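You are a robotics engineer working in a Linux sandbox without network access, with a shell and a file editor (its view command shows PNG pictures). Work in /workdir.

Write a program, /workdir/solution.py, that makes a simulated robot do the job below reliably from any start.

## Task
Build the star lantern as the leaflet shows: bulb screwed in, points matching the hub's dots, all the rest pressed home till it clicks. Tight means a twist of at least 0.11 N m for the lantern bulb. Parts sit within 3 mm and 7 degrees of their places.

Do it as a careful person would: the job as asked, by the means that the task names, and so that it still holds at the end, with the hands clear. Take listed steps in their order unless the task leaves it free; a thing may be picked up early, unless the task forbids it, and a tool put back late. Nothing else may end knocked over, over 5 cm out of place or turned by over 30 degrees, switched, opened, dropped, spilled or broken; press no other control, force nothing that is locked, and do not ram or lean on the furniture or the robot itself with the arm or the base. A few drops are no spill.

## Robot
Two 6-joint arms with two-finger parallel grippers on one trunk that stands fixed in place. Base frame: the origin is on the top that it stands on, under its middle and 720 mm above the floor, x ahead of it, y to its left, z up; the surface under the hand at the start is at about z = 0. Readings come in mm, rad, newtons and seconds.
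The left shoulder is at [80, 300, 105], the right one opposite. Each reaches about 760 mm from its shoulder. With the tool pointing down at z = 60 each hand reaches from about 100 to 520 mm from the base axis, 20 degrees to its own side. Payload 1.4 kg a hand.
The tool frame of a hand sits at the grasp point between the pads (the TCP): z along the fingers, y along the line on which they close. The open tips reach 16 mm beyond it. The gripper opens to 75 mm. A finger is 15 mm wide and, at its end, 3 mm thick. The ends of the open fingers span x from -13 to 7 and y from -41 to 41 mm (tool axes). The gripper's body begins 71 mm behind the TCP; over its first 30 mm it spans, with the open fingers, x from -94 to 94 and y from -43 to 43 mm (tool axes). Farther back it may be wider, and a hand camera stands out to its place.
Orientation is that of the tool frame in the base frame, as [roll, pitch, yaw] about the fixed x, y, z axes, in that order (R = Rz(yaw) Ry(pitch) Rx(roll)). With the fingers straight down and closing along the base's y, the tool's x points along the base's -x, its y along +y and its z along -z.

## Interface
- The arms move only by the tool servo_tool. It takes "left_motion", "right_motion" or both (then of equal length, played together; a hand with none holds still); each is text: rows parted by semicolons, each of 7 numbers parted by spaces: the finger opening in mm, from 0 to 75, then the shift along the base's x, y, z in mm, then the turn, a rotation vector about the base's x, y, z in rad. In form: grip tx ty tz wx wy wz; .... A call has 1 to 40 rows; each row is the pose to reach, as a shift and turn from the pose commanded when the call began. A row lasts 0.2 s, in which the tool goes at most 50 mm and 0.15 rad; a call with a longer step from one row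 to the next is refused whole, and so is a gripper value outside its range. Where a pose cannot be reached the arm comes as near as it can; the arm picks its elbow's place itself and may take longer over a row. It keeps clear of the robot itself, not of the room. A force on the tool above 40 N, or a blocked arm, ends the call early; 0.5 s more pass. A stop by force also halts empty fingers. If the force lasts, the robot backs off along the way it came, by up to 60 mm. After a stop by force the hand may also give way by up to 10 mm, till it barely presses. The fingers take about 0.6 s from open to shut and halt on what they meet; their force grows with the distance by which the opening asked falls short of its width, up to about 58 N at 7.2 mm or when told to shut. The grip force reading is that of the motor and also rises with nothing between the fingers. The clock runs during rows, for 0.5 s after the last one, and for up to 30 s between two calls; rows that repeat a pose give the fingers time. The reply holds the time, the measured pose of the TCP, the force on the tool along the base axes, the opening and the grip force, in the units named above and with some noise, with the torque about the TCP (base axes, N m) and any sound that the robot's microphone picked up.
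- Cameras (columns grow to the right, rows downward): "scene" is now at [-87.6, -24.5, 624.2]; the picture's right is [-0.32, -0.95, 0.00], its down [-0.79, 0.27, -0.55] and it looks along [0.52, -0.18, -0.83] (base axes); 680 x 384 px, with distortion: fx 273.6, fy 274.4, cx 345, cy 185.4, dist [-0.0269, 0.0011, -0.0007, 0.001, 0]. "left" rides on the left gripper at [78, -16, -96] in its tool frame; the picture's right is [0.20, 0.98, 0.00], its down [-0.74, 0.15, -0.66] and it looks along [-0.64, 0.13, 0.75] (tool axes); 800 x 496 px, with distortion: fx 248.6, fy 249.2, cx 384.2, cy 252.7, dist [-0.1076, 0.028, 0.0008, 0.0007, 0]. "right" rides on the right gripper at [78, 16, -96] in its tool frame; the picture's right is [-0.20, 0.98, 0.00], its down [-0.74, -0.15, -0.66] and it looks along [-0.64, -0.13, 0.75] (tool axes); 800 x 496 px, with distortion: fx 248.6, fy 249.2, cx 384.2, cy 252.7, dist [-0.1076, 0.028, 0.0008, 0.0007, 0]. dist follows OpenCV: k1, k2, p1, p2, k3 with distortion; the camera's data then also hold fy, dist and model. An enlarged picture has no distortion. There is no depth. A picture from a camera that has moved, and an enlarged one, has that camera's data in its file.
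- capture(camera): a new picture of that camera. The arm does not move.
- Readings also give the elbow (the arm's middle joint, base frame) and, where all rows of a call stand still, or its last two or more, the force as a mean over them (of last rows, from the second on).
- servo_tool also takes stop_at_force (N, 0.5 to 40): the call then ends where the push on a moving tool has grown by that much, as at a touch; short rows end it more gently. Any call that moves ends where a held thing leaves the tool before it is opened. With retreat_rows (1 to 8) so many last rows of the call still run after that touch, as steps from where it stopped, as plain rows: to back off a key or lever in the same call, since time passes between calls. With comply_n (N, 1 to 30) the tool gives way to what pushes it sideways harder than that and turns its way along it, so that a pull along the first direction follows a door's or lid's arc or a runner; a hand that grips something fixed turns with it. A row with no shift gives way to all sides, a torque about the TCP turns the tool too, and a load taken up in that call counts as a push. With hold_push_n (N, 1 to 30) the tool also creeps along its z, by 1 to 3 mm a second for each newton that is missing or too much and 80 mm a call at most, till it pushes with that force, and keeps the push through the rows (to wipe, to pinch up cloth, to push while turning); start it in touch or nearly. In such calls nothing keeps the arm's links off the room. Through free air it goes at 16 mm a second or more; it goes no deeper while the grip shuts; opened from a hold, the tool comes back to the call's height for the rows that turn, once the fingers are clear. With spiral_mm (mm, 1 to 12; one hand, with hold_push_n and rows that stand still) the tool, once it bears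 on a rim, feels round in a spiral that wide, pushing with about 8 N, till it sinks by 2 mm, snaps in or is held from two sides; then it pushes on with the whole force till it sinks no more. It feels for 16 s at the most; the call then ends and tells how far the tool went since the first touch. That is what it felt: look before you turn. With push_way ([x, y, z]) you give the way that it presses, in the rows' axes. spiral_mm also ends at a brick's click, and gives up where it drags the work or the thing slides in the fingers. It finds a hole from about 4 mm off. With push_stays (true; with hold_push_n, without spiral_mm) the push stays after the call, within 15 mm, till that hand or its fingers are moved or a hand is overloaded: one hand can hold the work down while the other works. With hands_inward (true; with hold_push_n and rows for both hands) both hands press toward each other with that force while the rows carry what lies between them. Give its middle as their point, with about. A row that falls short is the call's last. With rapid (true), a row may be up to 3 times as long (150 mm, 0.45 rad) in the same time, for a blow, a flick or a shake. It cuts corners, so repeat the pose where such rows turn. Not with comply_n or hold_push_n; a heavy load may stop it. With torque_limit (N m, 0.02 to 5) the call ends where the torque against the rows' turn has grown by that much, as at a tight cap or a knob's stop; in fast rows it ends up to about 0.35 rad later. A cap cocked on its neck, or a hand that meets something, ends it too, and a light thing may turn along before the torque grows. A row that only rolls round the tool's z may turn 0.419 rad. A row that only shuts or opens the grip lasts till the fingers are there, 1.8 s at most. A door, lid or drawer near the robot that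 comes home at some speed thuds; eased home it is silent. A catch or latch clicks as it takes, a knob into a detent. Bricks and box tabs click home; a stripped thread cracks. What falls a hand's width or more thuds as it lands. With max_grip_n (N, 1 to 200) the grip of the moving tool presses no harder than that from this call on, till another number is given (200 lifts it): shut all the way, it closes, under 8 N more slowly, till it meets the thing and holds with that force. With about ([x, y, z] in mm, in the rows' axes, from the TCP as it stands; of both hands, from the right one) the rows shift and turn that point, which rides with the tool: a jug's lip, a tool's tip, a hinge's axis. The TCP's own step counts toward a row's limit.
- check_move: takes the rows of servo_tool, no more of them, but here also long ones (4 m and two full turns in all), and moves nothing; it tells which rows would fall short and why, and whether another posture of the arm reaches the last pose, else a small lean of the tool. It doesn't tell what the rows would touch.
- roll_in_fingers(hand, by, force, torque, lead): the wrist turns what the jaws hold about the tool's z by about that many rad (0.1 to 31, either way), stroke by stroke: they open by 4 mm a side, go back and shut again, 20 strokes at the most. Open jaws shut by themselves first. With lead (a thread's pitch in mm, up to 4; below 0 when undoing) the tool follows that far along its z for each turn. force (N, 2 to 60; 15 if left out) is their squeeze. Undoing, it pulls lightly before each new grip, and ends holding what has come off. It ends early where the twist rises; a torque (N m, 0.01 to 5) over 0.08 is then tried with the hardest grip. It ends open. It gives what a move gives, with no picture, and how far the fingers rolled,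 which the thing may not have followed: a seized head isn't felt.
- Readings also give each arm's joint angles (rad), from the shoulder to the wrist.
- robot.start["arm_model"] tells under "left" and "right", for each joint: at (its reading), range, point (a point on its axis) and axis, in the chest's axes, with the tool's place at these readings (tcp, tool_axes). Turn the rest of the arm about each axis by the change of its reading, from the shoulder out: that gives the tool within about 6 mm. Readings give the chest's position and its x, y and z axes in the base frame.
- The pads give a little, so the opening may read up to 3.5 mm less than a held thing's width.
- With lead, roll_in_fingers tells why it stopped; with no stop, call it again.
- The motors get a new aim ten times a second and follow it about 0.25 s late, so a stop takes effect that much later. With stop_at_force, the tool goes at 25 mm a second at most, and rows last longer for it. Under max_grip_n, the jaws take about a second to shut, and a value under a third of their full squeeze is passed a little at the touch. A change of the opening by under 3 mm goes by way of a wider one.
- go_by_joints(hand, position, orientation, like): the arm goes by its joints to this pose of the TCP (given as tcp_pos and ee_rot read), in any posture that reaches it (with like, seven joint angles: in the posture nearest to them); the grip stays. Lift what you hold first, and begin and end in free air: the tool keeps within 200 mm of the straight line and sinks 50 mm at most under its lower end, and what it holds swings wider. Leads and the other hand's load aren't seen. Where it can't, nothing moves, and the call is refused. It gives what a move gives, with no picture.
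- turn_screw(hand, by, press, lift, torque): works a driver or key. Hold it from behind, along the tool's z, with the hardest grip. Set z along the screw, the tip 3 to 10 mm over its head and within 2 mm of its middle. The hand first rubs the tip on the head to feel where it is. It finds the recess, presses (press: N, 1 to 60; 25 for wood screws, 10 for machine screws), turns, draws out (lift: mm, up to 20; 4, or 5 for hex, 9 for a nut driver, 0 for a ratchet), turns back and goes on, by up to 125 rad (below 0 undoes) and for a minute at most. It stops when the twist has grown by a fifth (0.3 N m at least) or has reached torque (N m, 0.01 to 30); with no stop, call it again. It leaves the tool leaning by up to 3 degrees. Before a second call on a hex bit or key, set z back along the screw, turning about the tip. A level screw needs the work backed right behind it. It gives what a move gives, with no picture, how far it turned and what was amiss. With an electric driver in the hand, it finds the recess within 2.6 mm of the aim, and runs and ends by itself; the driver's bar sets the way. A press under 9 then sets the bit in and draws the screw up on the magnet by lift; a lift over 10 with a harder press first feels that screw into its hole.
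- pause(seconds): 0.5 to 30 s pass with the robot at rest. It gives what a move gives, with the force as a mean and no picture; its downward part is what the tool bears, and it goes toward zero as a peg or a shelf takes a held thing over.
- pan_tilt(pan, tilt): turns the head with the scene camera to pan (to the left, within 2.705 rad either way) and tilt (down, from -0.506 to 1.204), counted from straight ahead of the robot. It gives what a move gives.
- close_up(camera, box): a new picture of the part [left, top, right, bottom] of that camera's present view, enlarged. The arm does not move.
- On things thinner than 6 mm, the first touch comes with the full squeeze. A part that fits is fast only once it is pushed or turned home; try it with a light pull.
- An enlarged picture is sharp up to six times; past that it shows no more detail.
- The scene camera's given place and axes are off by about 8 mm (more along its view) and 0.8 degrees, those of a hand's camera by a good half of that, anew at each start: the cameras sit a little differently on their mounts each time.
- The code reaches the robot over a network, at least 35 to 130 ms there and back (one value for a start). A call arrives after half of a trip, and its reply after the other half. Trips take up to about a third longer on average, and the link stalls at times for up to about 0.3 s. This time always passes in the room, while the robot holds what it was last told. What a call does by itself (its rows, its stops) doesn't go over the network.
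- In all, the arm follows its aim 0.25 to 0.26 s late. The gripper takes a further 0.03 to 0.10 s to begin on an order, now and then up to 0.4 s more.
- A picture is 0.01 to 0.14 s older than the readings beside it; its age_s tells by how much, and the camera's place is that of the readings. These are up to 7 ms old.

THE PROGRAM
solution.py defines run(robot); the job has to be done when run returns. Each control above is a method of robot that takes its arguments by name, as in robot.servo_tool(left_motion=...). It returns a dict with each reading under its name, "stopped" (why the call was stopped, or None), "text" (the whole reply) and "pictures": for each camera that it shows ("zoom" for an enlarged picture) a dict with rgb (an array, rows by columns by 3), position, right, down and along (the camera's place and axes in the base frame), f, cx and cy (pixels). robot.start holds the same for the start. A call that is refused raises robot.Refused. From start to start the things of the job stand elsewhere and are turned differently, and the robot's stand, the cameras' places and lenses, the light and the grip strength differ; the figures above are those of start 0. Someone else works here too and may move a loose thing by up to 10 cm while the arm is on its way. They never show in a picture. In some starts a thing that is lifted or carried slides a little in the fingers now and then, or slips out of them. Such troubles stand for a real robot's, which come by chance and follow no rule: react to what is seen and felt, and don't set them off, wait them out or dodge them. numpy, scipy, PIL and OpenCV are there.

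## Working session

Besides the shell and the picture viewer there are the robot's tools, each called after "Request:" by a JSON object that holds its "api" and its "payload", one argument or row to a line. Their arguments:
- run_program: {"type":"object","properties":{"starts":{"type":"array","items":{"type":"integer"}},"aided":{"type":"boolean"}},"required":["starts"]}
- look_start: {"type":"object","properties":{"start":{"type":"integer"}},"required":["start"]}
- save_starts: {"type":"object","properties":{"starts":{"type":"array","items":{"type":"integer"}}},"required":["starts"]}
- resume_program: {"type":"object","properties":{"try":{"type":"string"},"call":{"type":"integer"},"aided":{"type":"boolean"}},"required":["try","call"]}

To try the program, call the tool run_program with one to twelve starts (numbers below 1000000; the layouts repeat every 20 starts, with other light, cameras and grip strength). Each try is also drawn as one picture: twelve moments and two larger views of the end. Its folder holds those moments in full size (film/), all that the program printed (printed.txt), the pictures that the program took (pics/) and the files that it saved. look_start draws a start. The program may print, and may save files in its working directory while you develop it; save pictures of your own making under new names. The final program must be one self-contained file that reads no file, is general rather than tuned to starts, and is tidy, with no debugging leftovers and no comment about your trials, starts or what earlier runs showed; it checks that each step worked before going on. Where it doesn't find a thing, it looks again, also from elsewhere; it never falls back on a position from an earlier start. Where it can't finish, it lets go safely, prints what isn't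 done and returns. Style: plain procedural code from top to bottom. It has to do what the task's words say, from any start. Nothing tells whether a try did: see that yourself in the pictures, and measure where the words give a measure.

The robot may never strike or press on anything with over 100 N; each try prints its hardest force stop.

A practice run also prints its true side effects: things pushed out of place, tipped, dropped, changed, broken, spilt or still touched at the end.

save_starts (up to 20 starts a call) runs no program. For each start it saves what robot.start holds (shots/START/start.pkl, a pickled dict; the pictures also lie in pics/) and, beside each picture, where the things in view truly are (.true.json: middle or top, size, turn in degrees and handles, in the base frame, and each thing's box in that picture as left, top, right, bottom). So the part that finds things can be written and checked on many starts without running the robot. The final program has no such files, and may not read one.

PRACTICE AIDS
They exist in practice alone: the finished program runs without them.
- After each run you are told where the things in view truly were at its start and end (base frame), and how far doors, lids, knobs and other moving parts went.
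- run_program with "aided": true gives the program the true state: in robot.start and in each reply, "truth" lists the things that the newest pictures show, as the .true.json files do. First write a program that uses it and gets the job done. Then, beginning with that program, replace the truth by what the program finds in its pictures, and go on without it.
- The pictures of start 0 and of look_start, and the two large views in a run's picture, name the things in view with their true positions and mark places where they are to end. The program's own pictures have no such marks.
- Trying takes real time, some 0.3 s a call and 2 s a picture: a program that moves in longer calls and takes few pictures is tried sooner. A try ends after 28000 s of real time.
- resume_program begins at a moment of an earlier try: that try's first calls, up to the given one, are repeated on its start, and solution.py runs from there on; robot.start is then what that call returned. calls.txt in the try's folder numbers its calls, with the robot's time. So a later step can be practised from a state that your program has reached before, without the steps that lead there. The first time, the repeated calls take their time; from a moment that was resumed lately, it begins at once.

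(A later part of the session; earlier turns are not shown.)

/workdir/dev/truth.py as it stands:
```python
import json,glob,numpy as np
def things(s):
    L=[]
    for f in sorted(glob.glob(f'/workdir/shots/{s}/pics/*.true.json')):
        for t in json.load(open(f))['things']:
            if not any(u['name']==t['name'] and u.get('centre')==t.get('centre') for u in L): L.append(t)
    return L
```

```bash
cd /workdir/dev; cat f_plan.py; cat hooks.py; cat build.py rep.sh seg.sh
```

```text
from e_find import *
# ---------------------------------------------------------------- grasps

def finger_back(z):
    return np.interp(z, [-71, -58, -40, -12, 16], [-88, -75, -51, -26.5, -5])


def fan(kind, centre, width, depth, floor, pitches, steepest, axes=np.eye(4), leans=(), cost=0.0, slack=8, aside=0.0, axis=None):
    """Grasps that close on one pair of faces, or across a round axis, pitched about the closing line. The tips pass the
    centre by depth. Those pitched by steepest at most may mount the part, and keep above floor. Grasps with the same
    key hold the part alike; the part follows a lean, and the shift aside, as the pads close. They open by slack a side."""
    grasps = []
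    for side in (0,) if kind in ROUND else (0, 180):
        for pitch in pitches:
            hold = shift(*centre) @ axes @ spin("z", side) @ spin("y", pitch) @ DOWN @ shift(-1, 0, depth - 16)
            final = abs(pitch) <= steepest
            if final:
                hold = shift(z=max(0.0, floor - apply(hold, [[-5, 0, 16], [7, 0, 16]])[:, 2].min())) @ hold
            x, y, z = apply(inv(hold), MESH[kind]["points"]).T
            if ((abs(y) - width / 2 > 1.5) & (abs(y) - width / 2 < slack + 6) & (z < 15.7) & (x < 8) & (x > finger_back(z))).any():
                continue
            for turn in range(0, 360, 15) if kind in ROUND else [0]:
                for lean in (0, *leans, *(-lean for lean in leans)):
                    pose = spin("z", turn) @ hold
                    grasps.append(dict(key=(width, round(math.degrees(turn_of(axes).sum())), side, pitch), hold=pose, width=width,
                                       final=final, lean=lean, slack=slack, axis=UP if kind in ROUND else axis,
                                       tool=shift(aside) @ turned(pose, axes[:3, 0] * math.radians(lean), centre),
                                       centre=apply(inv(pose), centre), cost=cost + (lean / 8) ** 2))
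    return grasps


def eye_grasps(kind, pitches, cost):
    """Grasps on the square eye with one finger over its stem. Their pitch rolls the part about its length."""
    return [grasp for pitch in pitches
            for grasp in fan(kind, (0, 0, 5), 13.7, 0.7 - abs(pitch) / 28, 0, [pitch], 36, spin("z", 90), cost=cost, slack=5, aside=-2)]


def skirt_grasps():
    """Grasps round the tassel's skirt, which serve to move and to roll it."""
    return [grasp for roll in range(-165, 181, 15)
            for grasp in fan("tassel", (48, 0, -4.3), 22.4, 3.5, 0, (0, -25, 25, -50, 50), -1, spin("x", roll), axis=np.eye(3)[0])]


def point_grasps(kind):
    """Grasps across the broad end and, to fetch a point from afar, across the flanks with the fingers toward that end."""
    flanks = [grasp for width, pitches in ((35, (0, -12)), (32, (-24, -33, -40)))
              for grasp in fan(kind, (52, 0, 10), width, 4.5, 0, pitches, -1, leans=(8, 15), cost=4) if grasp["key"][2] == 180]
    return fan(kind, (5.5, 0, 10), 54, 4.5, 5.5, (0, -12, 12, -24, 24, -33, 33, -40, 40), 25, leans=(6, 12)) + flanks


GRASPS = {kind: point_grasps(kind) for kind in ("red point", "yellow point", "green point")}
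GRASPS["bulb"] = fan("bulb", (0, 0, 21), 18, 5, 14, (0, -15, 15, -30, 30, -50, 50, -90, 90, -70, 70), 50)
GRASPS["battery"] = fan("battery", (0, 0, 22), 12, 4, 16, (0, -15, 15, -30, 30, -50, 50, -90, 90, -70, 70), 50)
GRASPS["ring"] = fan("ring", (0, 0, 13), 71.2, 6, 6, (0, -15, 15, -30, 30), 30)
GRASPS["dome"] = fan("dome", (0, 0, 51.5), 17.4, 4.5, 47, (0, -15, 15, -30, 30), 30)
GRASPS["loop"] = (fan("loop", (0, 0, 6.5), 13.7, 2.5, 3.8, (0, -15, 15, -30, 30), 30, leans=(8,)) +
                  eye_grasps("loop", (0, -15, 15, -30, 30), 12))
GRASPS["tassel"] = (fan("tassel", (0, 0, 6.5), 13.7, 2.5, 3.4, range(-36, 37, 12), 36, leans=(8, 16)) +
                    eye_grasps("tassel", range(-54, 55, 9), 4) + skirt_grasps())
TOOLS = {kind: np.array([grasp["tool"] for grasp in grasps]) for kind, grasps in GRASPS.items()}

# ---------------------------------------------------------------- room to move

CELL, CORNER, TALL = 2.0, np.array([-400.0, -1000.0]), 2000.0
FOLDED = np.array([0.0, -0.25, 1.75, 1.35, math.pi / 2, 0.0])
GIRTH = np.array([[58 * math.cos(a), 58 * math.sin(a), 0] for a in np.arange(8) * math.pi / 4] + [[0, 0, -58]])
LANTERN = join(*(moved(MESH[kind], seat) for kind, seat in STEPS))


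@functools.lru_cache(maxsize=None)
def gripper_points(hand, width, opening, margin):
    """Points on the gripper, grown by a margin, and in the space that its fingers sweep between two openings."""
    def span(a, b, step):
        return np.linspace(a, b, 2 + int((b - a) / step))

    points = []
    for z in (16, 11, 5, -3, -12, -22, -33, -45, -58):
        more = margin + 0.04 * (16 - z)
        thick = np.interp(z, [-58, -40, -12, 16], [27, 16.9, 6.3, 2.2])
        points += [(x, s * y, z) for x in span(finger_back(z) - more, 7 + more, 9) for s in (-1, 1)
                   for y in span(width / 2 + 1, opening / 2 + thick + more, 9)]
    more = margin + 1
    side = max(43, opening / 2 + 27) + more
    points += [(x, y, z) for x in span(-94 - more, 10 + more, 15) for y in span(-side, side, 15) for z in (-71 + more, -105)]
    points += [(x, 16 * MIRROR[hand] + y, z) for x, z in ((35, -90), (62, -100), (78, -93), (94 + more, -82 + more), (112 + more, -100), (80, -135))
               for y in (-25 - more, 0, 25 + more)]
    points += [(-44 + 45 * math.cos(a), 45 * math.sin(a), z) for a in np.arange(8) * math.pi / 4 for z in (-130, -200)]
    return np.array(points)


def arm_points(hand, q):
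    """Points round the elbow, the forearm and the wrist."""
    bends = np.array([q[1], q[1] + q[2] - ELBOW_BEND, q[1] + q[2] + q[3]])
    links = np.array([UPPER_ARM, FOREARM, WRIST_LINK])
    elbow, forearm_end, wrist = np.c_[20 + np.cumsum(links * np.sin(bends)), np.zeros(3), np.cumsum(links * np.cos(bends))]
    chain = np.array([elbow, (elbow + forearm_end) / 2, forearm_end, wrist])
    return apply(shift(*shoulder(hand)) @ spin("z", math.degrees(q[0])), (chain[:, None] + GIRTH).reshape(-1, 3))


def height_map(job, hand, but=None, more=()):
    """The height of whatever a hand has to keep above, cell by cell."""
    H = hub_pose(job["cal"])
    patches = []
    for mesh, U in placed_meshes(job, but) + [(BOARD, H), *more]:
        corners = apply(U, mesh["points"])[mesh["quads"]]
        patches += zip(corners[:, :, 2].max(1), corners)

    def block(x0, x1, y0, y1, top, T=H):
        patches.append((top, apply(T, [[x0, y0, 0], [x1, y0, 0], [x1, y1, 0], [x0, y1, 0]])))

    def column(T, r, top):
        patches.append((top, apply(T, [[r * math.cos(a), r * math.sin(a), 0] for a in np.arange(12) * math.pi / 6])))

    for k in range(20):
        block(LEAFLET[0] + 4.8 * k, FAR_WALL, *LEAFLET[1:], 13.3 * (k + 1))
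    for inset, top in ((0, 25), (25, 50), (50, 75)):
        block(SHIRT[0] + inset, FAR_WALL, SHIRT[1] + inset / 2, SHIRT[2] - inset / 2, top)
    block(FAR_WALL, 1500, -1500, 1500, TALL)
    block(-1500, 1500, -1500, -SIDE_WALL, TALL)
    block(-1500, 1500, SIDE_WALL + 100, 1500, TALL)
    column(shift(5), 66, 40)
    column(shift(-5), 50, TALL)
    for arm in HANDS:
        at = shift(*shoulder(arm))
        block(-36, 36, -101, 101, 6, at)
        column(at, 45, 150)
        if arm != hand and "parking" in job[arm]:
            block(-110, 300, -85, 85, TALL, at @ spin("z", math.degrees(job[arm]["parking"][0])))
    heights = np.zeros((1000, 700), np.float32)
    for top, corners in sorted(patches, key=lambda patch: patch[0]):
        cv2.fillConvexPoly(heights, np.round((corners[:, :2] - CORNER) / CELL * 8).astype(np.int32), float(top), shift=3)
    return heights


def clearance(heights, points):
    column, row = np.clip(np.round((points[:, :2] - CORNER) / CELL).astype(int), 0, [699, 999]).T
    return float((points[:, 2] - heights[row, column]).min())


def off_upper_arm(hand, q, points):
    """The least distance of points from the arm's own upper link."""
    out = np.array([math.cos(q[0]), math.sin(q[0]), 0])
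    along = out * math.sin(q[1]) + [0, 0, math.cos(q[1])]
    relative = points - shoulder(hand) - 20 * out
    return float(np.linalg.norm(relative - np.clip(relative @ along, 0, UPPER_ARM)[:, None] * along, axis=1).min())


def reach_costs(job, hand, poses, widths):
    """How awkward it is for an arm to bring its fingers to each pose, round things of these widths (without end where
    it can't), and the poses, raised a little where the tips would touch the ground."""
    lean = np.degrees(np.arccos(np.clip(-poses[:, 2, 2], -1, 1)))
    tips = np.stack([poses[:, :3] @ [x, 0, 16, 1] + s * (widths[:, None] / 2 + 5) * poses[:, :3, 1] for x in (-5, 7) for s in (-1, 1)])
    lift = np.maximum(0.0, 1.5 - (tips[..., 2] - ground_at(job, tips)).min(0))
    poses = poses.copy()
    poses[:, 2, 3] += lift
    room = np.minimum(*(joint_room(true_joints(hand, shift(z=z) @ poses, job["cal"])) + z / 1000 for z in (0, 30)))
    costs = 4 * np.maximum(0.0, 1 - room / 0.3) + 4 * np.maximum(0.0, 1 - room / 0.12) + 0.5 * lift ** 2 + lean / 30 + (lean / 30) ** 2
    off_base = np.linalg.norm(poses[:, :3] @ [-30, 0, -63, 1] - shoulder(hand) + 42 * np.array([1, 0, 1]), axis=1) - 177
    costs += 10 * np.maximum(0.0, 1 - off_base / 25) ** 2
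    for arm, U in job["failures"]:
        costs += 5 * (arm == hand) * (np.linalg.norm((U - poses)[:, :3] * [40, 40, 40, 1], axis=(1, 2)) < 25)
    return np.where((lean < 75) & (lift < 4) & (room > 0.05), costs, np.inf), poses


def room_cost(job, hand, T, grasp, heights):
    """What it costs that the gripper is hemmed in at T, and how wide it may open there."""
    q = true_joints(hand, T, job["cal"])
    if clearance(heights, arm_points(hand, q)) > 0:
        for cost, slack, margin in ((0, 8, 5), (1.5, 5, 2.5), (4, 3, 1)):
            opening = min(75.0, grasp["width"] + 2 * min(slack, grasp["slack"]))
            points = apply(T, gripper_points(hand, grasp["width"], opening, margin))
            if clearance(heights, points) > 0 and off_upper_arm(hand, q, points) > 36:
                return cost, opening
    return math.inf, None


def best_grasps(job, kind, pose, maps, mounting=False):
    """For each hand and way to hold the part at this pose: the cheapest grasp."""
    table = {}
    grasps = GRASPS[kind]
    own = np.array([math.inf if mounting and (grasp["lean"] or not grasp["final"]) else grasp["cost"] for grasp in grasps])
    for hand in HANDS:
        costs, goals = reach_costs(job, hand, pose @ TOOLS[kind], np.array([grasp["width"] for grasp in grasps]))
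        costs += own
        for i in np.argsort(costs)[:np.isfinite(costs).sum()]:
            key = hand, grasps[i]["key"]
            best = table[key]["cost"] if key in table else math.inf
            if costs[i] < best:
                more, opening = room_cost(job, hand, goals[i], grasps[i], maps[hand])
                if costs[i] + more < best:
                    table[key] = dict(grasps[i], hand=hand, cost=costs[i] + more, goal=goals[i], opening=opening, part=pose)
    return table


def resting_places(job, part):
    """Poses on free, flat spots beside the lantern where a part may be put down to be taken anew."""
    kind = part["kind"]
    heights = np.minimum(*(height_map(job, hand, part, [(LANTERN, hub_pose(job["cal"]))]) for hand in HANDS))
    free = []
    reach = int((min(RADIUS[kind], 45) + 18) / CELL)
    for x in range(170, 540, 20):
        for y in range(-500, 501, 20):
            column, row = ((np.array([x, y]) - CORNER) / CELL).astype(int)
            patch = heights[row - reach:row + reach, column - reach:column + reach]
            if np.ptp(patch) < 1 and patch.max() < 10 and math.dist((x, abs(y)), shoulder("left")[:2]) > 180:
                free.append((x, y, float(patch.max())))
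    spots = []
    for wish in ((300, 0), (200, 0), (400, 0), (300, -130), (300, 130), (380, -300), (380, 300), (480, -150), (480, 150), (330, -480)):
        left = [spot for spot in free if all(math.dist(spot, other) > 50 for other in spots)]
        spots += [min(left, key=lambda spot: math.dist(spot[:2], wish))] if left else []
    attitudes = [] if kind == "bulb" else [np.eye(4)]
    if kind in ("bulb", "battery") and part["pose"][2, 2] < 0.5:
        attitudes.append(spin("y", 90))
    if kind == "tassel":
        roll = math.degrees(math.atan2(part["pose"][2, 1], part["pose"][2, 2]))
        attitudes = [spin("y", -5) @ spin("x", math.copysign(step, roll)) for step in (0, 14, 63, 125) if step < abs(roll) + 10]
    poses = [shift(*spot) @ spin("z", yaw) @ resting(kind, attitude) for spot in spots for attitude in attitudes
             for yaw in ([0] if kind in ROUND and attitude[2, 2] > 0.5 else range(0, 360, 30))]
    return [pose for pose in poses if norm((pose - part["pose"])[:3, 3]) > 30 or norm(turn_of(pose @ inv(part["pose"]))) > 0.45]


def plan(job, part, seat, aside=False):
    """The next grasp on a loose part, and where to take the part: to its seat or, if no one grasp serves for both or it
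    is only to be put aside, to a resting place on the way. None if there is no way."""
    kind = part["kind"]
    maps = {hand: height_map(job, hand, part) for hand in HANDS}
    picks = best_grasps(job, kind, settled(job, part), maps)
    direct = {key: (put["cost"], put, True) for key, put in best_grasps(job, kind, hub_pose(job["cal"]) @ seat, maps, True).items()}
    by_rest = {}

    def cheapest(table, *onwards):
        return min(((table[key]["cost"] + onward[key][0], key, onward[key]) for onward in onwards for key in table if key in onward),
                   default=(math.inf, None, None), key=lambda way: way[0])

    if picks and (aside or cheapest(picks, direct)[0] > 8):
        tables = [best_grasps(job, kind, pose, maps) for pose in resting_places(job, part)]
        for table in tables * 3:
            rest = min(cheapest(table, direct, by_rest)[0], 100 if aside else math.inf) + 5
            for key, put in table.items():
                if not put["lean"] and put["cost"] + rest < by_rest.get(key, [math.inf])[0]:
                    by_rest[key] = put["cost"] + rest, put, False
    cost, key, onward = cheapest(picks, by_rest, {} if aside else direct)
    return key and dict(cost=cost, part=part, pick=picks[key], put=onward[1], mounts=onward[2])


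def in_the_way(job, part, kind, seat):
    """Whether a loose part lies so near a seat that it would hinder the work there or be shut in."""
    footprint = np.ones((500, 500), np.uint8)
    for corners in apply(seat, MESH[kind]["points"])[MESH[kind]["quads"]]:
        cv2.fillConvexPoly(footprint, np.round(corners[:, :2] + 250).astype(np.int32), 0)
    points = apply(inv(hub_pose(job["cal"])) @ part["pose"], MESH[part["kind"]]["points"])
    column, row = np.clip(np.round(points[:, :2] + 250).astype(int), 0, 499).T
    return cv2.distanceTransform(footprint, cv2.DIST_L2, 3)[row, column].min() < 10


def raised(job, hand, T, height):
    """T lifted by as much of the height as the arm can reach."""
    for lift in np.linspace(height, 0, 8):
        if joint_room(true_joints(hand, shift(z=lift) @ T, job["cal"])) > 0.03:
            break
    return shift(z=lift) @ T


def route(job, hand, goal, heights, load=np.zeros((0, 3))):
    """Joint angles along a free way to the goal (joint angles): straight, or higher up, or by the folded posture."""
    cal, start = job["cal"], joints(job, hand)
    opening = 5.0 * math.ceil(max(gap(job, hand), job[hand]["grip"]) / 5)

    def above(q, height):
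        T = true_tool(hand, q, cal)
        top = raised(job, hand, T, max(0.0, height - T[2, 3]))[2, 3] - T[2, 3]
        return [q] + [true_joints(hand, shift(z=z) @ T, cal) for z in np.linspace(0, top, 5)[1:] if top > 1]

    def off_trunk(q):
        return np.r_[MIRROR[hand] * min(MIRROR[hand] * q[0], 0.8), q[1:]]

    def worst(path, margin):
        points = np.vstack([gripper_points(hand, opening, opening, margin), load])
        fine = np.vstack([np.linspace(a, b, 2 + int(np.abs(b - a).max() / 0.05)) for a, b in zip(path, path[1:])])
        return min(clearance(heights, np.vstack([apply(true_tool(hand, q, cal), points), arm_points(hand, q)])) for q in fine)

    for margin, least in ((10, -1), (1, min(0.0, worst([start, start], 1)) - 1)):
        ways = []
        for height, detour in ((0, 0), (90, 0), (115, 0), (145, 0), (115, 1), (145, 1), (115, 2), (145, 2), (180, 0), (180, 2)):
            up, down = above(start, height), above(goal, height)[::-1]
            a, b = off_trunk(up[-1]), off_trunk(down[0])
            between = [[], [a, b], [a, np.r_[a[0], FOLDED[1:5], a[5]], np.r_[b[0], FOLDED[1:5], b[5]], b]][detour]
            ways.append((worst([up[-1], *between, down[0]], margin) + 0.1 * detour, up[1:] + between + down))
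            if ways[-1][0] > 12:
                break
        room, path = max(ways, key=lambda way: way[0])
        if room > least:
            return path
    return None


def choose_parking(job, hand):
    """The folded posture, swung as far outward as the room allows."""
    heights = height_map(job, hand)
    for swing in np.arange(1.2, -0.5, -0.1):
        q = FOLDED + [-MIRROR[hand] * swing, 0, 0, 0, 0, 0]
        if clearance(heights, apply(tool_at(hand, q), gripper_points(hand, 75, 75, 40))) > 0:
            break
    return q
import os, pickle, time, traceback
np.set_printoptions(suppress=True, linewidth=200)
DBG = dict(n=0, calls=0, view=None, im=None, t0=time.time(), views=[], job=None, truth=None)
STD = ("time", "stops so far", "left_", "right_", "left joints allow", "right joints allow", "chest", "head pan", "truth")
def dbg_note(*a):
    job = DBG["job"]
    with open("log.txt", "a") as f:
        print("[%d %.0fs p%d]" % (DBG["calls"], job["reading"]["time"] if job else 0, DBG["n"]), *a, file=f)
def dbg_reading(job, reading):
    DBG["job"] = job
    if "left_ft_force" not in reading:
        if "heard" in reading["text"]: dbg_note("TEXT(zoom)", reading["text"][:400])
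        return
    extra = [l for l in reading["text"].splitlines() if l.strip() and not l.startswith(STD)]
    if extra or reading.get("stopped"):
        dbg_note("TEXT", reading.get("stopped"), " | ".join(extra)[:400], reading["left_ft_force"], reading["right_ft_force"])
def dbg_flush():
    if DBG["im"] is not None:
        os.makedirs("ov", exist_ok=True)
        im = DBG["im"]
        if DBG["last"] is not None:
            for mesh, T, covers, q in DBG["last"].values():
                L = outline(DBG["view"], mesh, T, covers, count=300)
                for u in pixels(DBG["view"], apply(T, L["spots"])):
                    cv2.circle(im, tuple(int(round(v * 8)) for v in u), 8, (255, 255, 0) if q > .4 else (0, 0, 255), -1, cv2.LINE_AA, 3)
        cv2.imwrite("ov/%03d.jpg" % DBG["n"], im, [cv2.IMWRITE_JPEG_QUALITY, 85])
        DBG["im"] = None
def dbg_view(job, view, picture):
    dbg_flush()
    DBG.update(job=job, n=DBG["n"] + 1, view=view, im=view["rgb"][..., ::-1].copy(), last={})
    DBG["views"].append(dict({k: v for k, v in view.items() if k not in ("rgb", "tone", "maps")}, n=DBG["n"], calls=DBG["calls"], truth=DBG["truth"], state=pickle.dumps(dbg_state(job))))
def dbg_skip(picture):
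    DBG["views"].append(dict(n=-1, camera="scene")); dbg_note("SWAY")
def dbg_state(job):
    return {k: ({a: b for a, b in v.items() if a not in ("pictures", "arm_model", "truth")} if k == "reading" else v) for k, v in job.items() if k != "robot"}
def dbg_fit(view, mesh, T, covers, quality):
    if view is DBG["view"]:
        key = len(mesh["points"])
        if key not in DBG["last"] or DBG["last"][key][3] < quality:
            DBG["last"][key] = mesh, T, [(m, inv(view["pose"]) @ U) for m, U in covers], quality
def dbg_save():
    pickle.dump(DBG["views"], open("views.pkl", "wb"))
def dbg_checkpoint(job, tag):
    dbg_note("CHECKPOINT", tag, "real %.0f" % (time.time() - DBG["t0"]))
    pickle.dump(dict(dbg_state(job), lens={c: dict(p, rgb=np.zeros(p["rgb"].shape[:2] + (0,), np.uint8)) for c, p in job["robot"].start["pictures"].items()}), open("state_%d.pkl" % DBG["calls"], "wb"))
    dbg_save()
class Counting:
    def __init__(s, robot):
        s._r = robot; s.start = robot.start; s.Refused = robot.Refused
    def __getattr__(s, name):
        def call(**k):
            DBG["calls"] += 1
            r = getattr(s._r, name)(**k)
            if "truth" in r: DBG["truth"] = r["truth"]
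            return r
        return call
NAME = {'red star point':'red point','yellow star point':'yellow point','green star point':'green point','lantern bulb':'bulb','short battery':'battery','locking ring':'ring','lantern dome':'dome','tassel':'tassel','hanging loop':'loop'}
def tbulb():
    t = [t for t in DBG["truth"] or [] if "bulb" in t["name"]]
    return (t[0]["centre"], t[0]["yaw"], t[0]["tilt"]) if t else None
def dbg_state_of(job, part, tag, *more):
    kind = part["kind"]
    off, turn = off_seat(job, part)
    way = more[0] if more else true_seat(job, part)[:3, 0]
    dbg_note("  >>", kind, tag, np.array([off @ way, off @ np.cross(UP, way), off[2] - JOINT[kind][0]]).round(1), turn.round(1), *(np.round(m, 2) for m in more))
def dbg_stock(job):
    for part in job["parts"]:
        dbg_note("STOCK", part["kind"], middle_of(part["kind"], pose_of(job, part)).round(), pose_of(job, part)[2, :3].round(2))
    dbg_note("MISSING", [k for k in KEY_COLOUR if missing(job, k) > 0])
_prepare = prepare
def prepare(job):
    r = _prepare(job); dbg_stock(job); return r
_fit_step = fit_step
def fit_step(job, kind, seat):
    dbg_checkpoint(job, kind)
    t = job["reading"]["time"]
    ok = _fit_step(job, kind, seat)
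    dbg_note("STEP", kind, ok, "%.0fs" % (job["reading"]["time"] - t))
    if not ok: print("FAILED", kind)
    return ok or kind == "tassel"
_run = run
def run(robot):
    try:
        robot = Counting(robot)
        (dev_run if "dev_run" in globals() else _run)(robot)
    except Exception:
        dbg_note(traceback.format_exc()); print(traceback.format_exc()[-600:])
    dbg_flush(); dbg_save(); dbg_note("END real %.0f" % (time.time() - DBG["t0"]))
import sys,re
# build.py final | build.py dev [extra.py]
src=''
for f in 'a_geo b_kit c_vis d_arm e_find f_plan g_skills g2_mount h_main'.split():
    t=open('/workdir/dev/%s.py'%f).read()
    t=re.sub(r'^from [a-h]2?_\w+ import \*\n','',t,flags=re.M)
    src+=t.strip('\n')+'\n\n\n'
if sys.argv[1]=='final':
    src=re.sub(r'^ *dbg_\w+\(.*\n','',src,flags=re.M)
else:
    src+=open('/workdir/dev/hooks.py').read()
    for f in sys.argv[2:]: src+='\n'+open(f).read()
open('/workdir/solution.py','w').write(src.rstrip('\n')+'\n')
compile(src,'solution.py','exec')
#!/bin/bash
# rep.sh RUN : one line per start
for d in /workdir/runs/$1_start*; do echo "== $(basename $d) $(grep -E 'END' $d/log.txt | cut -c1-60) $(grep MISSING $d/log.txt | cut -d']' -f1,2 | cut -c1-80)"; awk '/PLAN/{p++} /LOST/{l++} /touch/{t++} /STEP/{printf "%s%s:%s/p%d/t%d%s ", substr($5,1,4), ($0 ~ /False/ ? "-FAIL" : ""), $NF, p, t, (l? "/LOST" l : ""); p=0;t=0;l=0} /Traceback/{printf "CRASH "} END{print ""}' $d/log.txt; done
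#!/bin/bash
# seg.sh RUN_start STEPNO(1-13) [pattern to drop] [lines]
awk -v n=$2 '/CHECKPOINT/ && !/hover/{k++} k==n' /workdir/runs/$1/log.txt | grep -vE "${3:-guess|moved|held|star |carrier}" | cut -c1-${5:-150} | head -${4:-40}
```

```bash
cd /workdir/dev; cat e_find.py; cat b_kit.py
```

```text
from d_arm import *
# ---------------------------------------------------------------- finding things

KEY_COLOUR = {"hub": WHITE, "dome": WHITE, "ring": GOLD, "red point": RED, "green point": GREEN, "yellow point": GOLD,
              "tassel": PINK, "loop": GOLD, "battery": BLUE, "bulb": WHITE}
BLOB_SIZE = {"hub": 36, "dome": 26, "ring": 32, "red point": 17, "green point": 17, "yellow point": 17, "tassel": 9,
             "loop": 8, "battery": 5, "bulb": 7}
WAYS = {kind: ways_to_lie(kind) for kind in MESH}


def middle_of(kind, pose):
    return apply(pose, MIDDLE[kind])


def ground_at(job, place, margin=0):
    local = apply(inv(hub_pose(job["cal"])), place)
    return BOARD_TOP * (((abs(local[..., 0] - 2) < 160 + margin) & (abs(local[..., 1]) < 380 + margin)) | (not job["hub_found"]))


def height_over_ground(job, kind, pose):
    """How high a part seems to float. Near the board's edge it gets the benefit of the doubt."""
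    points = apply(pose, MESH[kind]["points"])
    least, most = [(points[:, 2] - ground_at(job, points, margin)).min() - on_stand(job, kind, middle_of(kind, pose)) for margin in (5, -5)]
    return float(np.clip(0, least, most))


def settled(job, part):
    """A loose part's pose without the few mm by which the camera saw it above or under the ground."""
    return shift(z=-np.clip(height_over_ground(job, part["kind"], part["pose"]), -10, 5)) @ part["pose"]


def unspun(kind, old, pose):
    """A new pose of a part, without the turn about its own axis that a fit may have given a round one."""
    pose = pose.copy()
    if kind in ROUND and angle(old[:3, 2], pose[:3, 2]) < 45:
        pose[:3, :3] = frame(turn=turn_between(old[:3, 2], pose[:3, 2]))[:3, :3] @ old[:3, :3]
    return pose


def on_stand(job, kind, place):
    return 16.0 * (kind == "loop" and norm(apply(inv(hub_pose(job["cal"])), place)[:2] - [-107, -330]) < 30)


def placed_meshes(job, but=None):
    """Meshes and poses (base frame) of the hub and of the known parts that no hand holds."""
    things = [(MESH[part["kind"]], pose_of(job, part)) for part in job["parts"] if part is not but and part["state"] != "held"]
    return things + [(HUB, hub_pose(job["cal"]))] * job["hub_found"]


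def pose_of(job, part):
    """A loose part's pose is kept in the base frame, a held one's in the tool's and a mounted one's in the hub's."""
    if part["state"] == "held":
        return tool(job, part["hand"]) @ part["pose"]
    return hub_pose(job["cal"]) @ part["pose"] if part["state"] == "mounted" else part["pose"]


def robot_cover(job, view):
    """What hides things in a view: a hand camera's own fingers, or the arms in the head's picture."""
    if view["camera"] != "scene":
        return [(finger_mesh(gap(job, view["camera"])), tool(job, view["camera"]))]
    links = []
    for hand in HANDS:
        T = read_pose(job["reading"], hand)
        chain = [shoulder(hand) * [1, 1, 0], shoulder(hand), np.array(job["reading"][hand + "_elbow"]), apply(T, -WRIST_TO_TOOL),
                 apply(T, [-44, 0, -60])]
        links += [(lathe([(0, -20), (32, -10), (32, norm(b - a) + 10), (0, norm(b - a) + 20)], DARK, n=8), frame(a, turn_between(UP, b - a)))
                  for a, b in zip(chain, chain[1:])]
    return links


def refit(view, mesh, pose, mm, degrees, covers=(), reaches=(14, 7, 4), axes=np.eye(4), about=(0, 0, 0), prior=None):
    """Fits a mesh, beginning at a pose (base frame). mm and degrees tell how far its point `about` may be off that pose,
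    or off the prior, along the axes."""
    to_camera = inv(view["pose"])
    prior = pose if prior is None else prior
    R = axes[:3, :3].T @ prior[:3, :3]
    A = np.block([[R, R @ np.cross(np.eye(3), about).T], [np.zeros((3, 3)), R]])
    T, quality, known = fit_pose(view, mesh, to_camera @ pose, A.T @ spread(mm, degrees) @ A, reaches,
                                 [(other, to_camera @ U) for other, U in covers], to_camera @ prior)
    dbg_fit(view, mesh, T, covers, quality)
    return view["pose"] @ T, quality, known


def match(view, kind, poses, reach, covers=(), level=True):
    """Slides the part's coloured outline, in each of the poses, over the picture by up to reach mm.
    Gives scores and poses, the best first. With level the poses keep their height, else their distance."""
    local = apply(inv(view["pose"]), middle_of(kind, poses[0]))
    if local[2] < 20:
        return []
    step, half = RADIUS[kind] / 26, 34
    pad = math.ceil(reach / step)
    aim = frame(turn=turn_between([0, 0, 1], local))
    f = norm(local) / step
    small, wide = [dict(f=f, centre=np.full(2, n - 0.5), size=np.full(2, 2 * n)) for n in (half, half + pad)]
    grid = np.arange(2 * (half + pad)) - (half + pad - 0.5)
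    path = pixels(view, apply(aim, np.stack([*np.meshgrid(grid, grid), np.full((len(grid),) * 2, f)], -1))).astype(np.float32)
    to_camera = inv(view["pose"] @ aim)
    seen = ((path >= 0) & (path < view["size"])).all(-1)
    for other, U in covers:
        seen &= paint(wide, other, to_camera @ U, 1) == 0
    mesh = MESH[kind]
    if "point" in kind:
        mesh = dict(mesh, colour=np.full(len(mesh["colour"]), KEY_COLOUR[kind]))
    maps = {colour: np.where(seen, read_at(view["maps"][colour], path), np.float32(0.3))
            for colour in np.unique(mesh["colour"]) if colour not in (DARK, METAL)}
    results = []
    for pose in poses:
        labels = paint(small, mesh, to_camera @ pose, 1)
        rim = (cv2.dilate(labels, np.ones((7, 7), np.uint8)) > 0) & (labels == 0)
        areas = {colour: max(1, np.count_nonzero(labels == colour)) for colour in maps}
        total = sum(area ** 0.7 for area in areas.values())
        score = sum(cv2.matchTemplate(maps[colour], ((labels == colour) / area - rim / max(1, rim.sum())).astype(np.float32),
                                      cv2.TM_CCORR) * area ** 0.7 / total for colour, area in areas.items())
        row, column = np.unravel_index(score.argmax(), score.shape)
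        middle, eye = middle_of(kind, pose), view["pose"][:3, 3]
        ray = apply(inv(to_camera), apply(to_camera, middle) + np.array([column - pad, row - pad, 0]) * step) - eye
        if level and ray[2] < -1:
            ray *= (middle[2] - eye[2]) / ray[2]
        results.append((float(score.max()), shift(*(eye + ray - middle)) @ pose))
    return sorted(results, key=lambda result: -result[0])


def laid_at(job, kind, place):
    """For each attitude, the poses in which a part may lie at a place."""
    base = shift(place[0], place[1], ground_at(job, place) + on_stand(job, kind, place))
    return [[base @ way for way in ways] for ways in WAYS[kind]]


def fit_resting(job, view, kind, pose, covers, reaches=(14, 7, 4), lateral=8.0):
    """Fits a part that rests on the table or the board, and settles it there along the line of sight."""
    upright = kind in ("bulb", "battery", "tassel") and abs(pose[2, 0 if kind == "tassel" else 2]) > 0.9
    degrees = (1.5, 1.5, 20) if upright or kind == "hub" else (8, 8, 20)
    axes = np.eye(4)
    if kind == "tassel" and not upright:
        axes, degrees = spin("z", yaw_of(pose)), (25, 5, 20)
    pose, quality, known = refit(view, EDGES[kind], pose, (lateral, lateral, 2.5), degrees, covers, reaches, axes, MIDDLE[kind])
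    ray = middle_of(kind, pose) - view["pose"][:3, 3]
    drop = np.clip(height_over_ground(job, kind, pose), -30, 30)
    if view["camera"] != "scene":
        drop *= 0.5 * math.exp(-(drop / 8) ** 2)
    return shift(*ray * drop / max(-ray[2], 0.3 * norm(ray))) @ pose, quality, known


def recognise(job, view, kind, place, reach, but=None):
    """Looks for a part that lies anyhow within reach of a place. Gives how sure that is, and the pose."""
    covers = robot_cover(job, view)
    expected = [[but["pose"]]] if but and norm(middle_of(kind, but["pose"]) - place) < 1 else []
    groups = [match(view, kind, poses, reach, covers) for poses in laid_at(job, kind, place)]
    if not all(groups):
        return 0.0, None
    top, found = max((group[0] for group in groups), key=lambda guess: guess[0])
    found = middle_of(kind, found)
    if abs(ground_at(job, found) - ground_at(job, place)) > 1:
        groups += [match(view, kind, poses, 15, covers) for poses in laid_at(job, kind, found)]
    pixel = view["f"] / norm(np.asarray(place) - view["pose"][:3, 3])
    reaches = [int(np.clip(pixel * RADIUS[kind] * share, least, 30)) for share, least in ((0.2, 6), (0.1, 5), (0.03, 4))]
    near = [(mesh, U) for mesh, U in placed_meshes(job, but) if 25 < norm(U[:3, 3] - place) < 120]
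    best = 0.0, None
    if kind == "battery":  # its colour alone doesn't tell which way it points
        groups.append([(score, pose @ shift(z=20) @ spin("x", 180)) for score, pose in groups[-1]])
    for group in [match(view, kind, poses, reach, covers) for poses in expected] + groups:
        for score, pose in group[:4 if kind == "hub" else 2]:
            if score > max(0.3, top - 0.2, group[0][0] - 0.1) and norm(middle_of(kind, pose) - found) < 25:
                pose, quality, _ = fit_resting(job, view, kind, pose, covers + near, reaches)
                score = max([0.0] + [score for score, _ in match(view, kind, [pose], 1, covers)])
                sure = math.sqrt(quality * score) - 0.04 * (kind in ROUND and pose[2, 2] < 0.5)
                dbg_note("   guess", kind, "score %.2f quality %.2f sure %.2f" % (score, quality, sure), middle_of(kind, pose).round(1), pose[2, :3].round(2))
                if sure > best[0]:
                    best = sure, pose
    return best


def likely_places(job, view, kind, but=None):
    """Where the picture has unexplained patches of the part's colour and size."""
    spacing = max(2.0, BLOB_SIZE[kind] / 4)
    xs, ys = np.meshgrid(np.arange(-40, 780, spacing), np.arange(-800, 800, spacing), indexing="ij")
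    grid = np.stack([xs, ys, np.full(xs.shape, 6 + MIDDLE[kind][2])], -1)
    local = apply(inv(view["pose"]), grid)
    taken = np.zeros(view["size"][::-1], np.uint8)
    for mesh, U in placed_meshes(job, but) + robot_cover(job, view) + [(LEAFLET_SHEET, hub_pose(job["cal"]))] * job["hub_found"]:
        paint(view, mesh, inv(view["pose"]) @ U, 1, taken)
    colour = view["maps"][KEY_COLOUR[kind]] * (cv2.dilate(taken, np.ones((5, 5), np.uint8)) == 0)
    path = pixels(view, local)
    inside = ((path >= 0) & (path < view["size"])).all(-1) & (local[..., 2] > 20)
    top = read_at(colour, path) * inside
    near, far = [cv2.GaussianBlur(top, (0, 0), k * BLOB_SIZE[kind] / spacing) for k in (0.7, 1.6)]
    strength = near - far
    peaks = (strength >= cv2.dilate(strength, np.ones((7, 7)))) & (strength > 0.12)
    return [place for place in grid[peaks][np.argsort(-strength[peaks])] if open_ground(job, place)][:8]


def open_ground(job, place):
    """Whether a part can lie at this place."""
    x, y, _ = apply(inv(hub_pose(job["cal"])), place)
    taken = x > FAR_WALL or abs(y) > SIDE_WALL or any(x0 + 8 < x and y0 + 8 < y < y1 - 8 for x0, y0, y1 in (LEAFLET, SHIRT))
    return not (job["hub_found"] and taken) and 55 < min(math.dist(place[:2], shoulder(hand)[:2]) for hand in HANDS) < 700


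def missing(job, kind):
    return sum(step == kind for step, _ in STEPS) - sum(part["kind"] == kind for part in job["parts"])


def doubles(job, kind, place, but=None):
    """The known parts of a kind that lie so near a place that a part seen there is taken to be one of them."""
    return [part for part in job["parts"] if part is not but and part["kind"] == kind and part["state"] != "held" and
            norm(middle_of(kind, pose_of(job, part)) - place) < np.clip(0.8 * RADIUS[kind], 22, 35)]


def find_in(job, view, kind, but=None):
    """Parts of a kind in a view that are not known yet, each checked in an enlarged picture."""
    guesses = [match(view, kind, sum(laid_at(job, kind, place), [])[::3 if kind == "tassel" else 1], 0.5 * RADIUS[kind] + 5,
                     robot_cover(job, view)) for place in likely_places(job, view, kind, but)]
    for score, pose in sorted((guess[0] for guess in guesses if guess), key=lambda guess: -guess[0])[:4]:
        place = middle_of(kind, pose)
        mirage = any(sort == kind and norm(other - place) < 15 for sort, other in job["mirages"])
        if score < 0.4 or doubles(job, kind, place, but) or (mirage and norm(place - view["pose"][:3, 3]) > 300):
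            continue
        close = look(job, view["camera"], place, RADIUS[kind] + 15)
        sure, pose = recognise(job, close, kind, place, 12, but) if close else (0, None)
        if sure > 0.5 and open_ground(job, middle_of(kind, pose)) and not doubles(job, kind, middle_of(kind, pose), but):
            yield pose


def take_stock(job, view):
    for kind in KEY_COLOUR:
        if view and missing(job, kind) > 0:
            for pose in find_in(job, view, kind):
                job["parts"].append(dict(kind=kind, pose=pose, state="loose"))
                if not missing(job, kind):
                    break
from a_geo import *
# ---------------------------------------------------------------- the kit
# The hub's frame lies under its middle on the board, x toward the red side. A point's frame lies under the middle of
# its broad end, x toward its tip. A tassel's and the loop's lie under the square hole, x away from the star.

BOARD_TOP = 9.0
FAR_WALL, SIDE_WALL = 372.0, 640.0
LEAFLET, SHIRT = (174.0, -524.0, -98.0), (178.0, -30.0, 175.0)  # behind the board: near edge, right end, left end
SIDE_COLOURS = (RED, GOLD, GREEN, GREEN, GOLD)


def hub_mesh():
    corners = np.radians(36 + 72 * np.arange(5))
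    pieces = [prism(61.8 * np.c_[np.cos(corners), np.sin(corners)], 0.7, 5, WHITE),
              lathe([(32, 5), (32, 19.6), (29, 19.6), (29, 5)], WHITE, n=32),
              lathe([(7, 5), (7, 18.3), (5.7, 18.3), (5.7, 5)], METAL, n=16)]
    for s in (-1, 1):
        pieces.append(lathe([(8.7, 5), (8.7, 14.9), (6.3, 14.9), (6.3, 5)], WHITE, n=20, at=shift(y=18.5 * s)))
        for k, colour in enumerate(SIDE_COLOURS):
            pieces.append(moved(disc(45, 22.5 * s, 5.3, 3.55, colour, WHITE), spin("z", 72 * k)))
            pieces.append(lathe([(3, 5), (3, 11.9), (2, 12.8), (0, 12.8)], WHITE, [2], 10, spin("z", 72 * k) @ shift(41.5, 8 * s)))
    return join(*pieces)


def point_mesh(colour):
    rim = np.array([[0, -27], [13.5, -27], [73.7, -4.9], [73.7, 4.9], [13.5, 27], [0, 27]], float)
    trim = level(rim + 0.36 * np.array([[-1, -1], [0, -1], [1, -1], [1, 1], [0, 1], [-1, 1]]), 15.75)
    apex, ridge = [14, 0, 25.2], [54, 0, 16]
    roof = loft(np.linspace(level(np.array([rim[0], rim[1], ridge[:2], rim[4], rim[5]]), 15.6), np.tile([14, 0, 24.7], (5, 1)), 5), colour)
    roof["crease"][:] = False
    pieces = [prism(rim, 0.1, 15.6, colour, [1]), prism(oblong(-17.5, 0, 16.15), 5.3, 10.85, colour), roof]
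    pieces += [disc(-9.4, y, 10.85, 3.3, DARK, colour) for y in (-8, 8)]
    pieces += [wire(trim[k], trim[k - 1], 1, GOLD) for k in range(6)]
    pieces += [wire(trim[k], apex, 1, GOLD) for k in (0, 1, 4, 5)] + [wire(apex, ridge, 1, GOLD)]
    if colour != GOLD:
        pieces.append(loft([level(oblong(64 - half, 64 + half, half), z) for half, z in ((2.5, 15.6), (2.5, 20.6), (1.6, 21.6), (0, 21.6))],
                           GOLD, [2]))
    return join(*pieces)


def eye_mesh():
    outer, inner = oblong(-6.85, 6.85, 6.85), oblong(-2.8, 2.8, 2.8)
    between = (outer + inner) / 2
    return loft([level(between, 0.4), level(outer, 0.4), level(outer, 9.5), level(inner, 9.5), level(inner, 0.4),
                 level(between, 0.4)], GOLD)


TASSEL_AXIS = shift(z=-4.3) @ spin("y", 90)


def tassel_mesh():
    body = [(0, 14), (4, 14), (6.9, 16), (6.9, 23.3), (6.2, 23.3), (6.2, 26.8), (6, 26.8), (9.8, 37.9), (12.4, 65), (0, 65)]
    return join(eye_mesh(), prism(oblong(6.85, 17.8, 1.85), 1.2, 4.2, GOLD, []),
                lathe(body, [PINK] * 3 + [GOLD] * 3 + [PINK] * 3, [3, 6, 8], 16, TASSEL_AXIS))


def loop_mesh():
    hoop = [(10, 0.8), (12.1, 0.8), (12.1, 3.7), (8.4, 3.7), (8.4, 0.8), (10, 0.8)]
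    return join(eye_mesh(), lathe(hoop, GOLD, at=shift(17.5)))


def finger_mesh(gap):
    """Both fingers in the tool's frame, up to where they meet the gripper's body."""
    pieces = []
    for s in (1, -1):
        rings = []
        for z, back, front, thick, inset in ((-58, -75, 8.5, 27, 3), (-40, -51, 8.4, 16.9, 1.6), (-12, -26.5, 7.6, 6.3, 0),
                                             (15, -6.2, 7, 2.2, 0), (16, -4.2, 5, 1.9, 0)):
            section = (np.array([[back, inset], [front, inset], [front, thick], [back, inset + 1.5]]) + [0, gap / 2 + 0.2]) * [1, s]
            rings.append(level(section[::s], z))
        pieces.append(loft(rings + [np.tile(rings[-1].mean(0), (4, 1))], DARK))
        pieces[-1]["crease"][:] = False
    return join(*pieces)


def board_mesh():
    """The board with the pins round the hub, its cups and its posts, in the hub's frame."""
    pieces = [prism(oblong(-158, 162, 380), -BOARD_TOP, 0, DARK)]
    for k in range(5):
        pieces += [lathe([(3.1, 0), (3.1, 4.8), (0, 4.8)], WOOD, n=8, at=spin("z", 72 * k) @ shift(53.5, y)) for y in (-32, 32)]
    pieces += [lathe([(10, 0), (10, high), (0, high)], WOOD, n=12, at=shift(110, y)) for y, high in ((-190, 12), (-255, 8), (-320, 8))]
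    pieces += [moved(prism(oblong(-6, 6, 6), 0, 19, WOOD), shift(-70, y)) for y in (-200, -265)]
    pieces.append(moved(prism(oblong(-17, 17, 6), 0, 15, WOOD), shift(-107, -330)))
    return join(*pieces)


def leaflet_mesh():
    near, right, left = LEAFLET
    ys = np.linspace(left, right, 9)
    section = np.c_[np.repeat([0, 2], len(ys)), np.r_[ys, ys[::-1]]]
    return loft([level(section + [near + 0.36 * z, 0], z) for z in np.linspace(25, 266, 7)], WHITE)


HUB, BOARD, LEAFLET_SHEET = hub_mesh(), board_mesh(), leaflet_mesh()
MESH = {
    "hub": HUB,
    "bulb": lathe([(0, 0), (2.9, 0), (5, 1.7), (5, 10), (6, 10), (9, 11.8), (9, 25.9), (7.5, 31), (4, 34), (0, 34)],
                  [METAL] * 3 + [WHITE] * 6, [3, 8]),
    "battery": lathe([(0, 0), (5.5, 0), (6, 0.6), (6, 19.6), (6, 27.65), (5.5, 28.3), (2.2, 28.3), (2.2, 29.5), (0, 29.5)],
                     [BLUE] * 3 + [METAL] * 5, [3, 4, 5]),
    "red point": point_mesh(RED),
    "yellow point": point_mesh(GOLD),
    "green point": point_mesh(GREEN),
    "ring": lathe([(40, 0.6), (49.2, 0.6), (49.2, 2.4), (35.6, 2.4), (35.6, 19.4), (32.2, 19.4), (32.2, 0.6), (40, 0.6)],
                  GOLD, [2, 4, 5], 32),
    "dome": join(lathe([(0, 0), (39, 0), (39, 27.2), (36.9, 33.6), (27, 40), (16, 44), (0, 45)], WHITE, [], 32),
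                 lathe([(8.7, 43), (8.7, 55.4), (4.7, 59.5), (0, 59.5)], RED, [], 16)),
    "tassel": tassel_mesh(),
    "loop": loop_mesh(),
}
# For fitting edges; those of the bulb's glass are often in deep shade.
EDGES = dict(MESH, bulb=dict(MESH["bulb"], colour=np.full(len(MESH["bulb"]["colour"]), METAL)))
MIDDLE = {kind: (mesh["points"].min(0) + mesh["points"].max(0)) / 2 for kind, mesh in MESH.items()}
RADIUS = {kind: np.linalg.norm(mesh["points"] - MIDDLE[kind], axis=1).max() for kind, mesh in MESH.items()}
ROUND = ("bulb", "battery", "ring", "dome")


def point_seat(side):
    return spin("z", 72 * side) @ shift(50.8)


# The leaflet's steps in their order, each with its seat in the hub's frame.
STEPS = [("bulb", shift(z=10.5)), ("battery", shift(0, -18.5, 5)), ("battery", shift(0, 18.5, 5)),
         ("red point", point_seat(0)), ("yellow point", point_seat(1)), ("yellow point", point_seat(4)),
         ("green point", point_seat(2)), ("green point", point_seat(3)), ("ring", shift(z=13)), ("dome", shift(z=16.3)),
         ("tassel", point_seat(2) @ shift(64, 0, 16)), ("tassel", point_seat(3) @ shift(64, 0, 16)),
         ("loop", point_seat(0) @ shift(64, 0, 16))]


def resting(kind, attitude):
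    """The pose of a part that lies so turned on the level z = 0, with its middle over the origin."""
    x, y, _ = apply(attitude, MIDDLE[kind])
    return shift(-x, -y, -apply(attitude, MESH[kind]["points"])[:, 2].min()) @ attitude


def ways_to_lie(kind):
    """The poses in which a part may be found: for each attitude a list of them, every 20 degrees round."""
    attitudes = [np.eye(4)]
    if kind == "tassel":
        attitudes = [spin("y", -5) @ spin("x", roll) for roll in (0, 70, -70, 180)] + [spin("y", 90)]
    elif kind in ("bulb", "battery"):
        attitudes.append(spin("y", 90))
    return [[resting(kind, spin("z", yaw) @ attitude) for yaw in (range(0, 360, 20) if kind not in ROUND or attitude[2, 2] < 0.5 else [0])]
            for attitude in attitudes]
```

```bash
cd /workdir/dev; time python3 t_plan.py $(seq 0 19) 2>&1 | cut -c1-200 | tail -60
```

```text
0 [ 383. -100.] bul:r1 bat:r4 bat:r0 red:l16* yel:l3 yel:l7* gre:l3 gre:l8* rin:r0 dom:r1 tas:r1(0,180,0) tas:r18*(-75,180,0) loo:r1 13s
1 [ 383. -200.] bul:r0 bat:r3 bat:r6 red:r5* yel:r7 ASIDE:rin:r5* yel:l11* gre:r2 ASIDE:tas:r19* gre:l10* rin:r0 dom:r3 tas:r12(0,180,-12) tas:r17*(-60,0,0) loo:r1 22s
2 [333. 150.] bul:l0 bat:l0 bat:l3 red:l5* yel:l3 yel:l5 gre:l2 gre:l2 rin:l3 dom:r4 tas:l11(0,180,-12) tas:r22*(-75,0,25) loo:l4 15s
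3 [ 383. -200.] bul:r0 bat:r0 bat:? red:r7 yel:r2 yel:r2 gre:r2 gre:l8* rin:r0 dom:r1 tas:r17*(-60,180,0) tas:r19*(-75,0,0) loo:r1 15s
4 [333. -50.] bul:r0 bat:r5 bat:r0 red:l11* yel:l3 ASIDE:rin:r5* yel:l7 gre:l2 gre:l5 rin:r0 dom:r1 tas:r1(0,180,0) tas:r13(90,0,27) loo:r4 8s
5 [ 383. -200.] bul:r0 bat:r0 bat:r0 red:l10* yel:r2 yel:r3 ASIDE:tas:r17* gre:l6* gre:r13* rin:r0 dom:r1 tas:r8*(-15,0,25) tas:r11(0,180,-12) loo:r1 19s
6 [ 383. -200.] bul:r4 bat:r0 bat:r0 ASIDE:tas:r18* red:r10* ASIDE:gre:l6* yel:r2 yel:l20* gre:r2 gre:l8* rin:r0 dom:r1 tas:r0(0,180,0) tas:r11(0,180,-12) loo:r1 17s
7 [ 383. -100.] bul:r1 bat:r4 bat:r0 red:l8* yel:l5 yel:l8* gre:r3 gre:r5 rin:r0 dom:r1 tas:r11(0,180,-12) tas:r12(90,0,27) loo:r1 15s
8 [ 283. -200.] bul:r0 bat:r0 bat:? red:r2 yel:r1 yel:l7* gre:r7 gre:l14* rin:r0 dom:r0 tas:r1(0,180,0) tas:r22*(-75,180,0) loo:r0 10s
9 [ 383. -200.] bul:r1 bat:r0 bat:r0 red:l6* yel:r4 ASIDE:rin:r5* yel:r3 gre:r4 gre:l9* rin:r0 dom:r1 tas:r0(0,180,0) tas:r5(0,180,0) loo:r1 3s
10 [ 283. -100.] bul:r0 bat:r5 bat:r0 red:l7 yel:l4 ASIDE:dom:r5* yel:l7* ASIDE:gre:l6* gre:r2 ASIDE:rin:r5* gre:l5 rin:r0 dom:r0 tas:r1(0,180,0) tas:r17(0,180,-12) loo:r1 12s
11 [ 383. -100.] bul:r0 bat:r4 bat:r2 red:l9* yel:l3 yel:l6* gre:l3 gre:r4 rin:r0 dom:r1 ASIDE:tas:r18* tas:r11(0,180,-12) tas:r38*(-165,0,25) loo:r1 21s
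12 [ 383. -200.] bul:r1 bat:r0 bat:r0 red:r0 ASIDE:yel:r9* yel:r2 yel:r5 gre:r2 gre:l8* rin:r1 dom:r1 tas:r17*(-60,0,0) tas:r19*(-75,180,0) loo:r1 15s
13 [ 383. -100.] bul:r1 bat:r4 bat:? red:l8* yel:l3 yel:r3 gre:l3 gre:l8* rin:r0 dom:r1 tas:r3(0,180,-12) tas:r11(0,180,-12) loo:r1 11s
14 [333. 150.] bul:l3 bat:r5 bat:r7* red:l1 yel:l1 yel:l7* gre:l3 gre:l20 rin:l1 dom:r4 tas:r6*(0,0,0) tas:l17*(-75,180,0) loo:l4 14s
15 [ 383. -100.] bul:r0 bat:r4 bat:l5 red:l8* yel:l3 yel:r3 gre:l3 gre:l23* rin:r0 dom:r1 tas:r0(0,180,0) tas:r4(0,180,-24) loo:r1 3s
16 [ 383. -100.] bul:r0 bat:r4 bat:r24* red:l11* ASIDE:yel:l9* yel:l3 yel:r1 gre:l3 gre:r4 rin:r0 dom:r1 tas:r2(0,180,-12) tas:r4(0,180,-24) loo:r1 3s
17 [ 383. -200.] bul:r0 bat:r0 bat:r0 red:l7* yel:r3 yel:l7* gre:r2 ASIDE:rin:r5* gre:r3 rin:r0 dom:r3 tas:r1(0,0,0) tas:r17*(-60,180,0) loo:r1 12s
18 [ 333. -250.] bul:r0 bat:r0 bat:r0 red:r1 yel:r1 yel:r2 gre:r2 ASIDE:tas:r20* gre:l8* rin:r0 dom:r2 tas:r1(0,180,0) tas:r1(0,180,0) loo:r1 7s
19 [ 283. -200.] bul:r0 bat:r0 bat:r0 red:r8 yel:l4 yel:r4 gre:r2 gre:l9* rin:r0 dom:r1 tas:r1(0,0,0) tas:r14*(-15,0,0) loo:r0 6s
real	4m5.865s
user	4m3.566s
sys	0m0.395s
```

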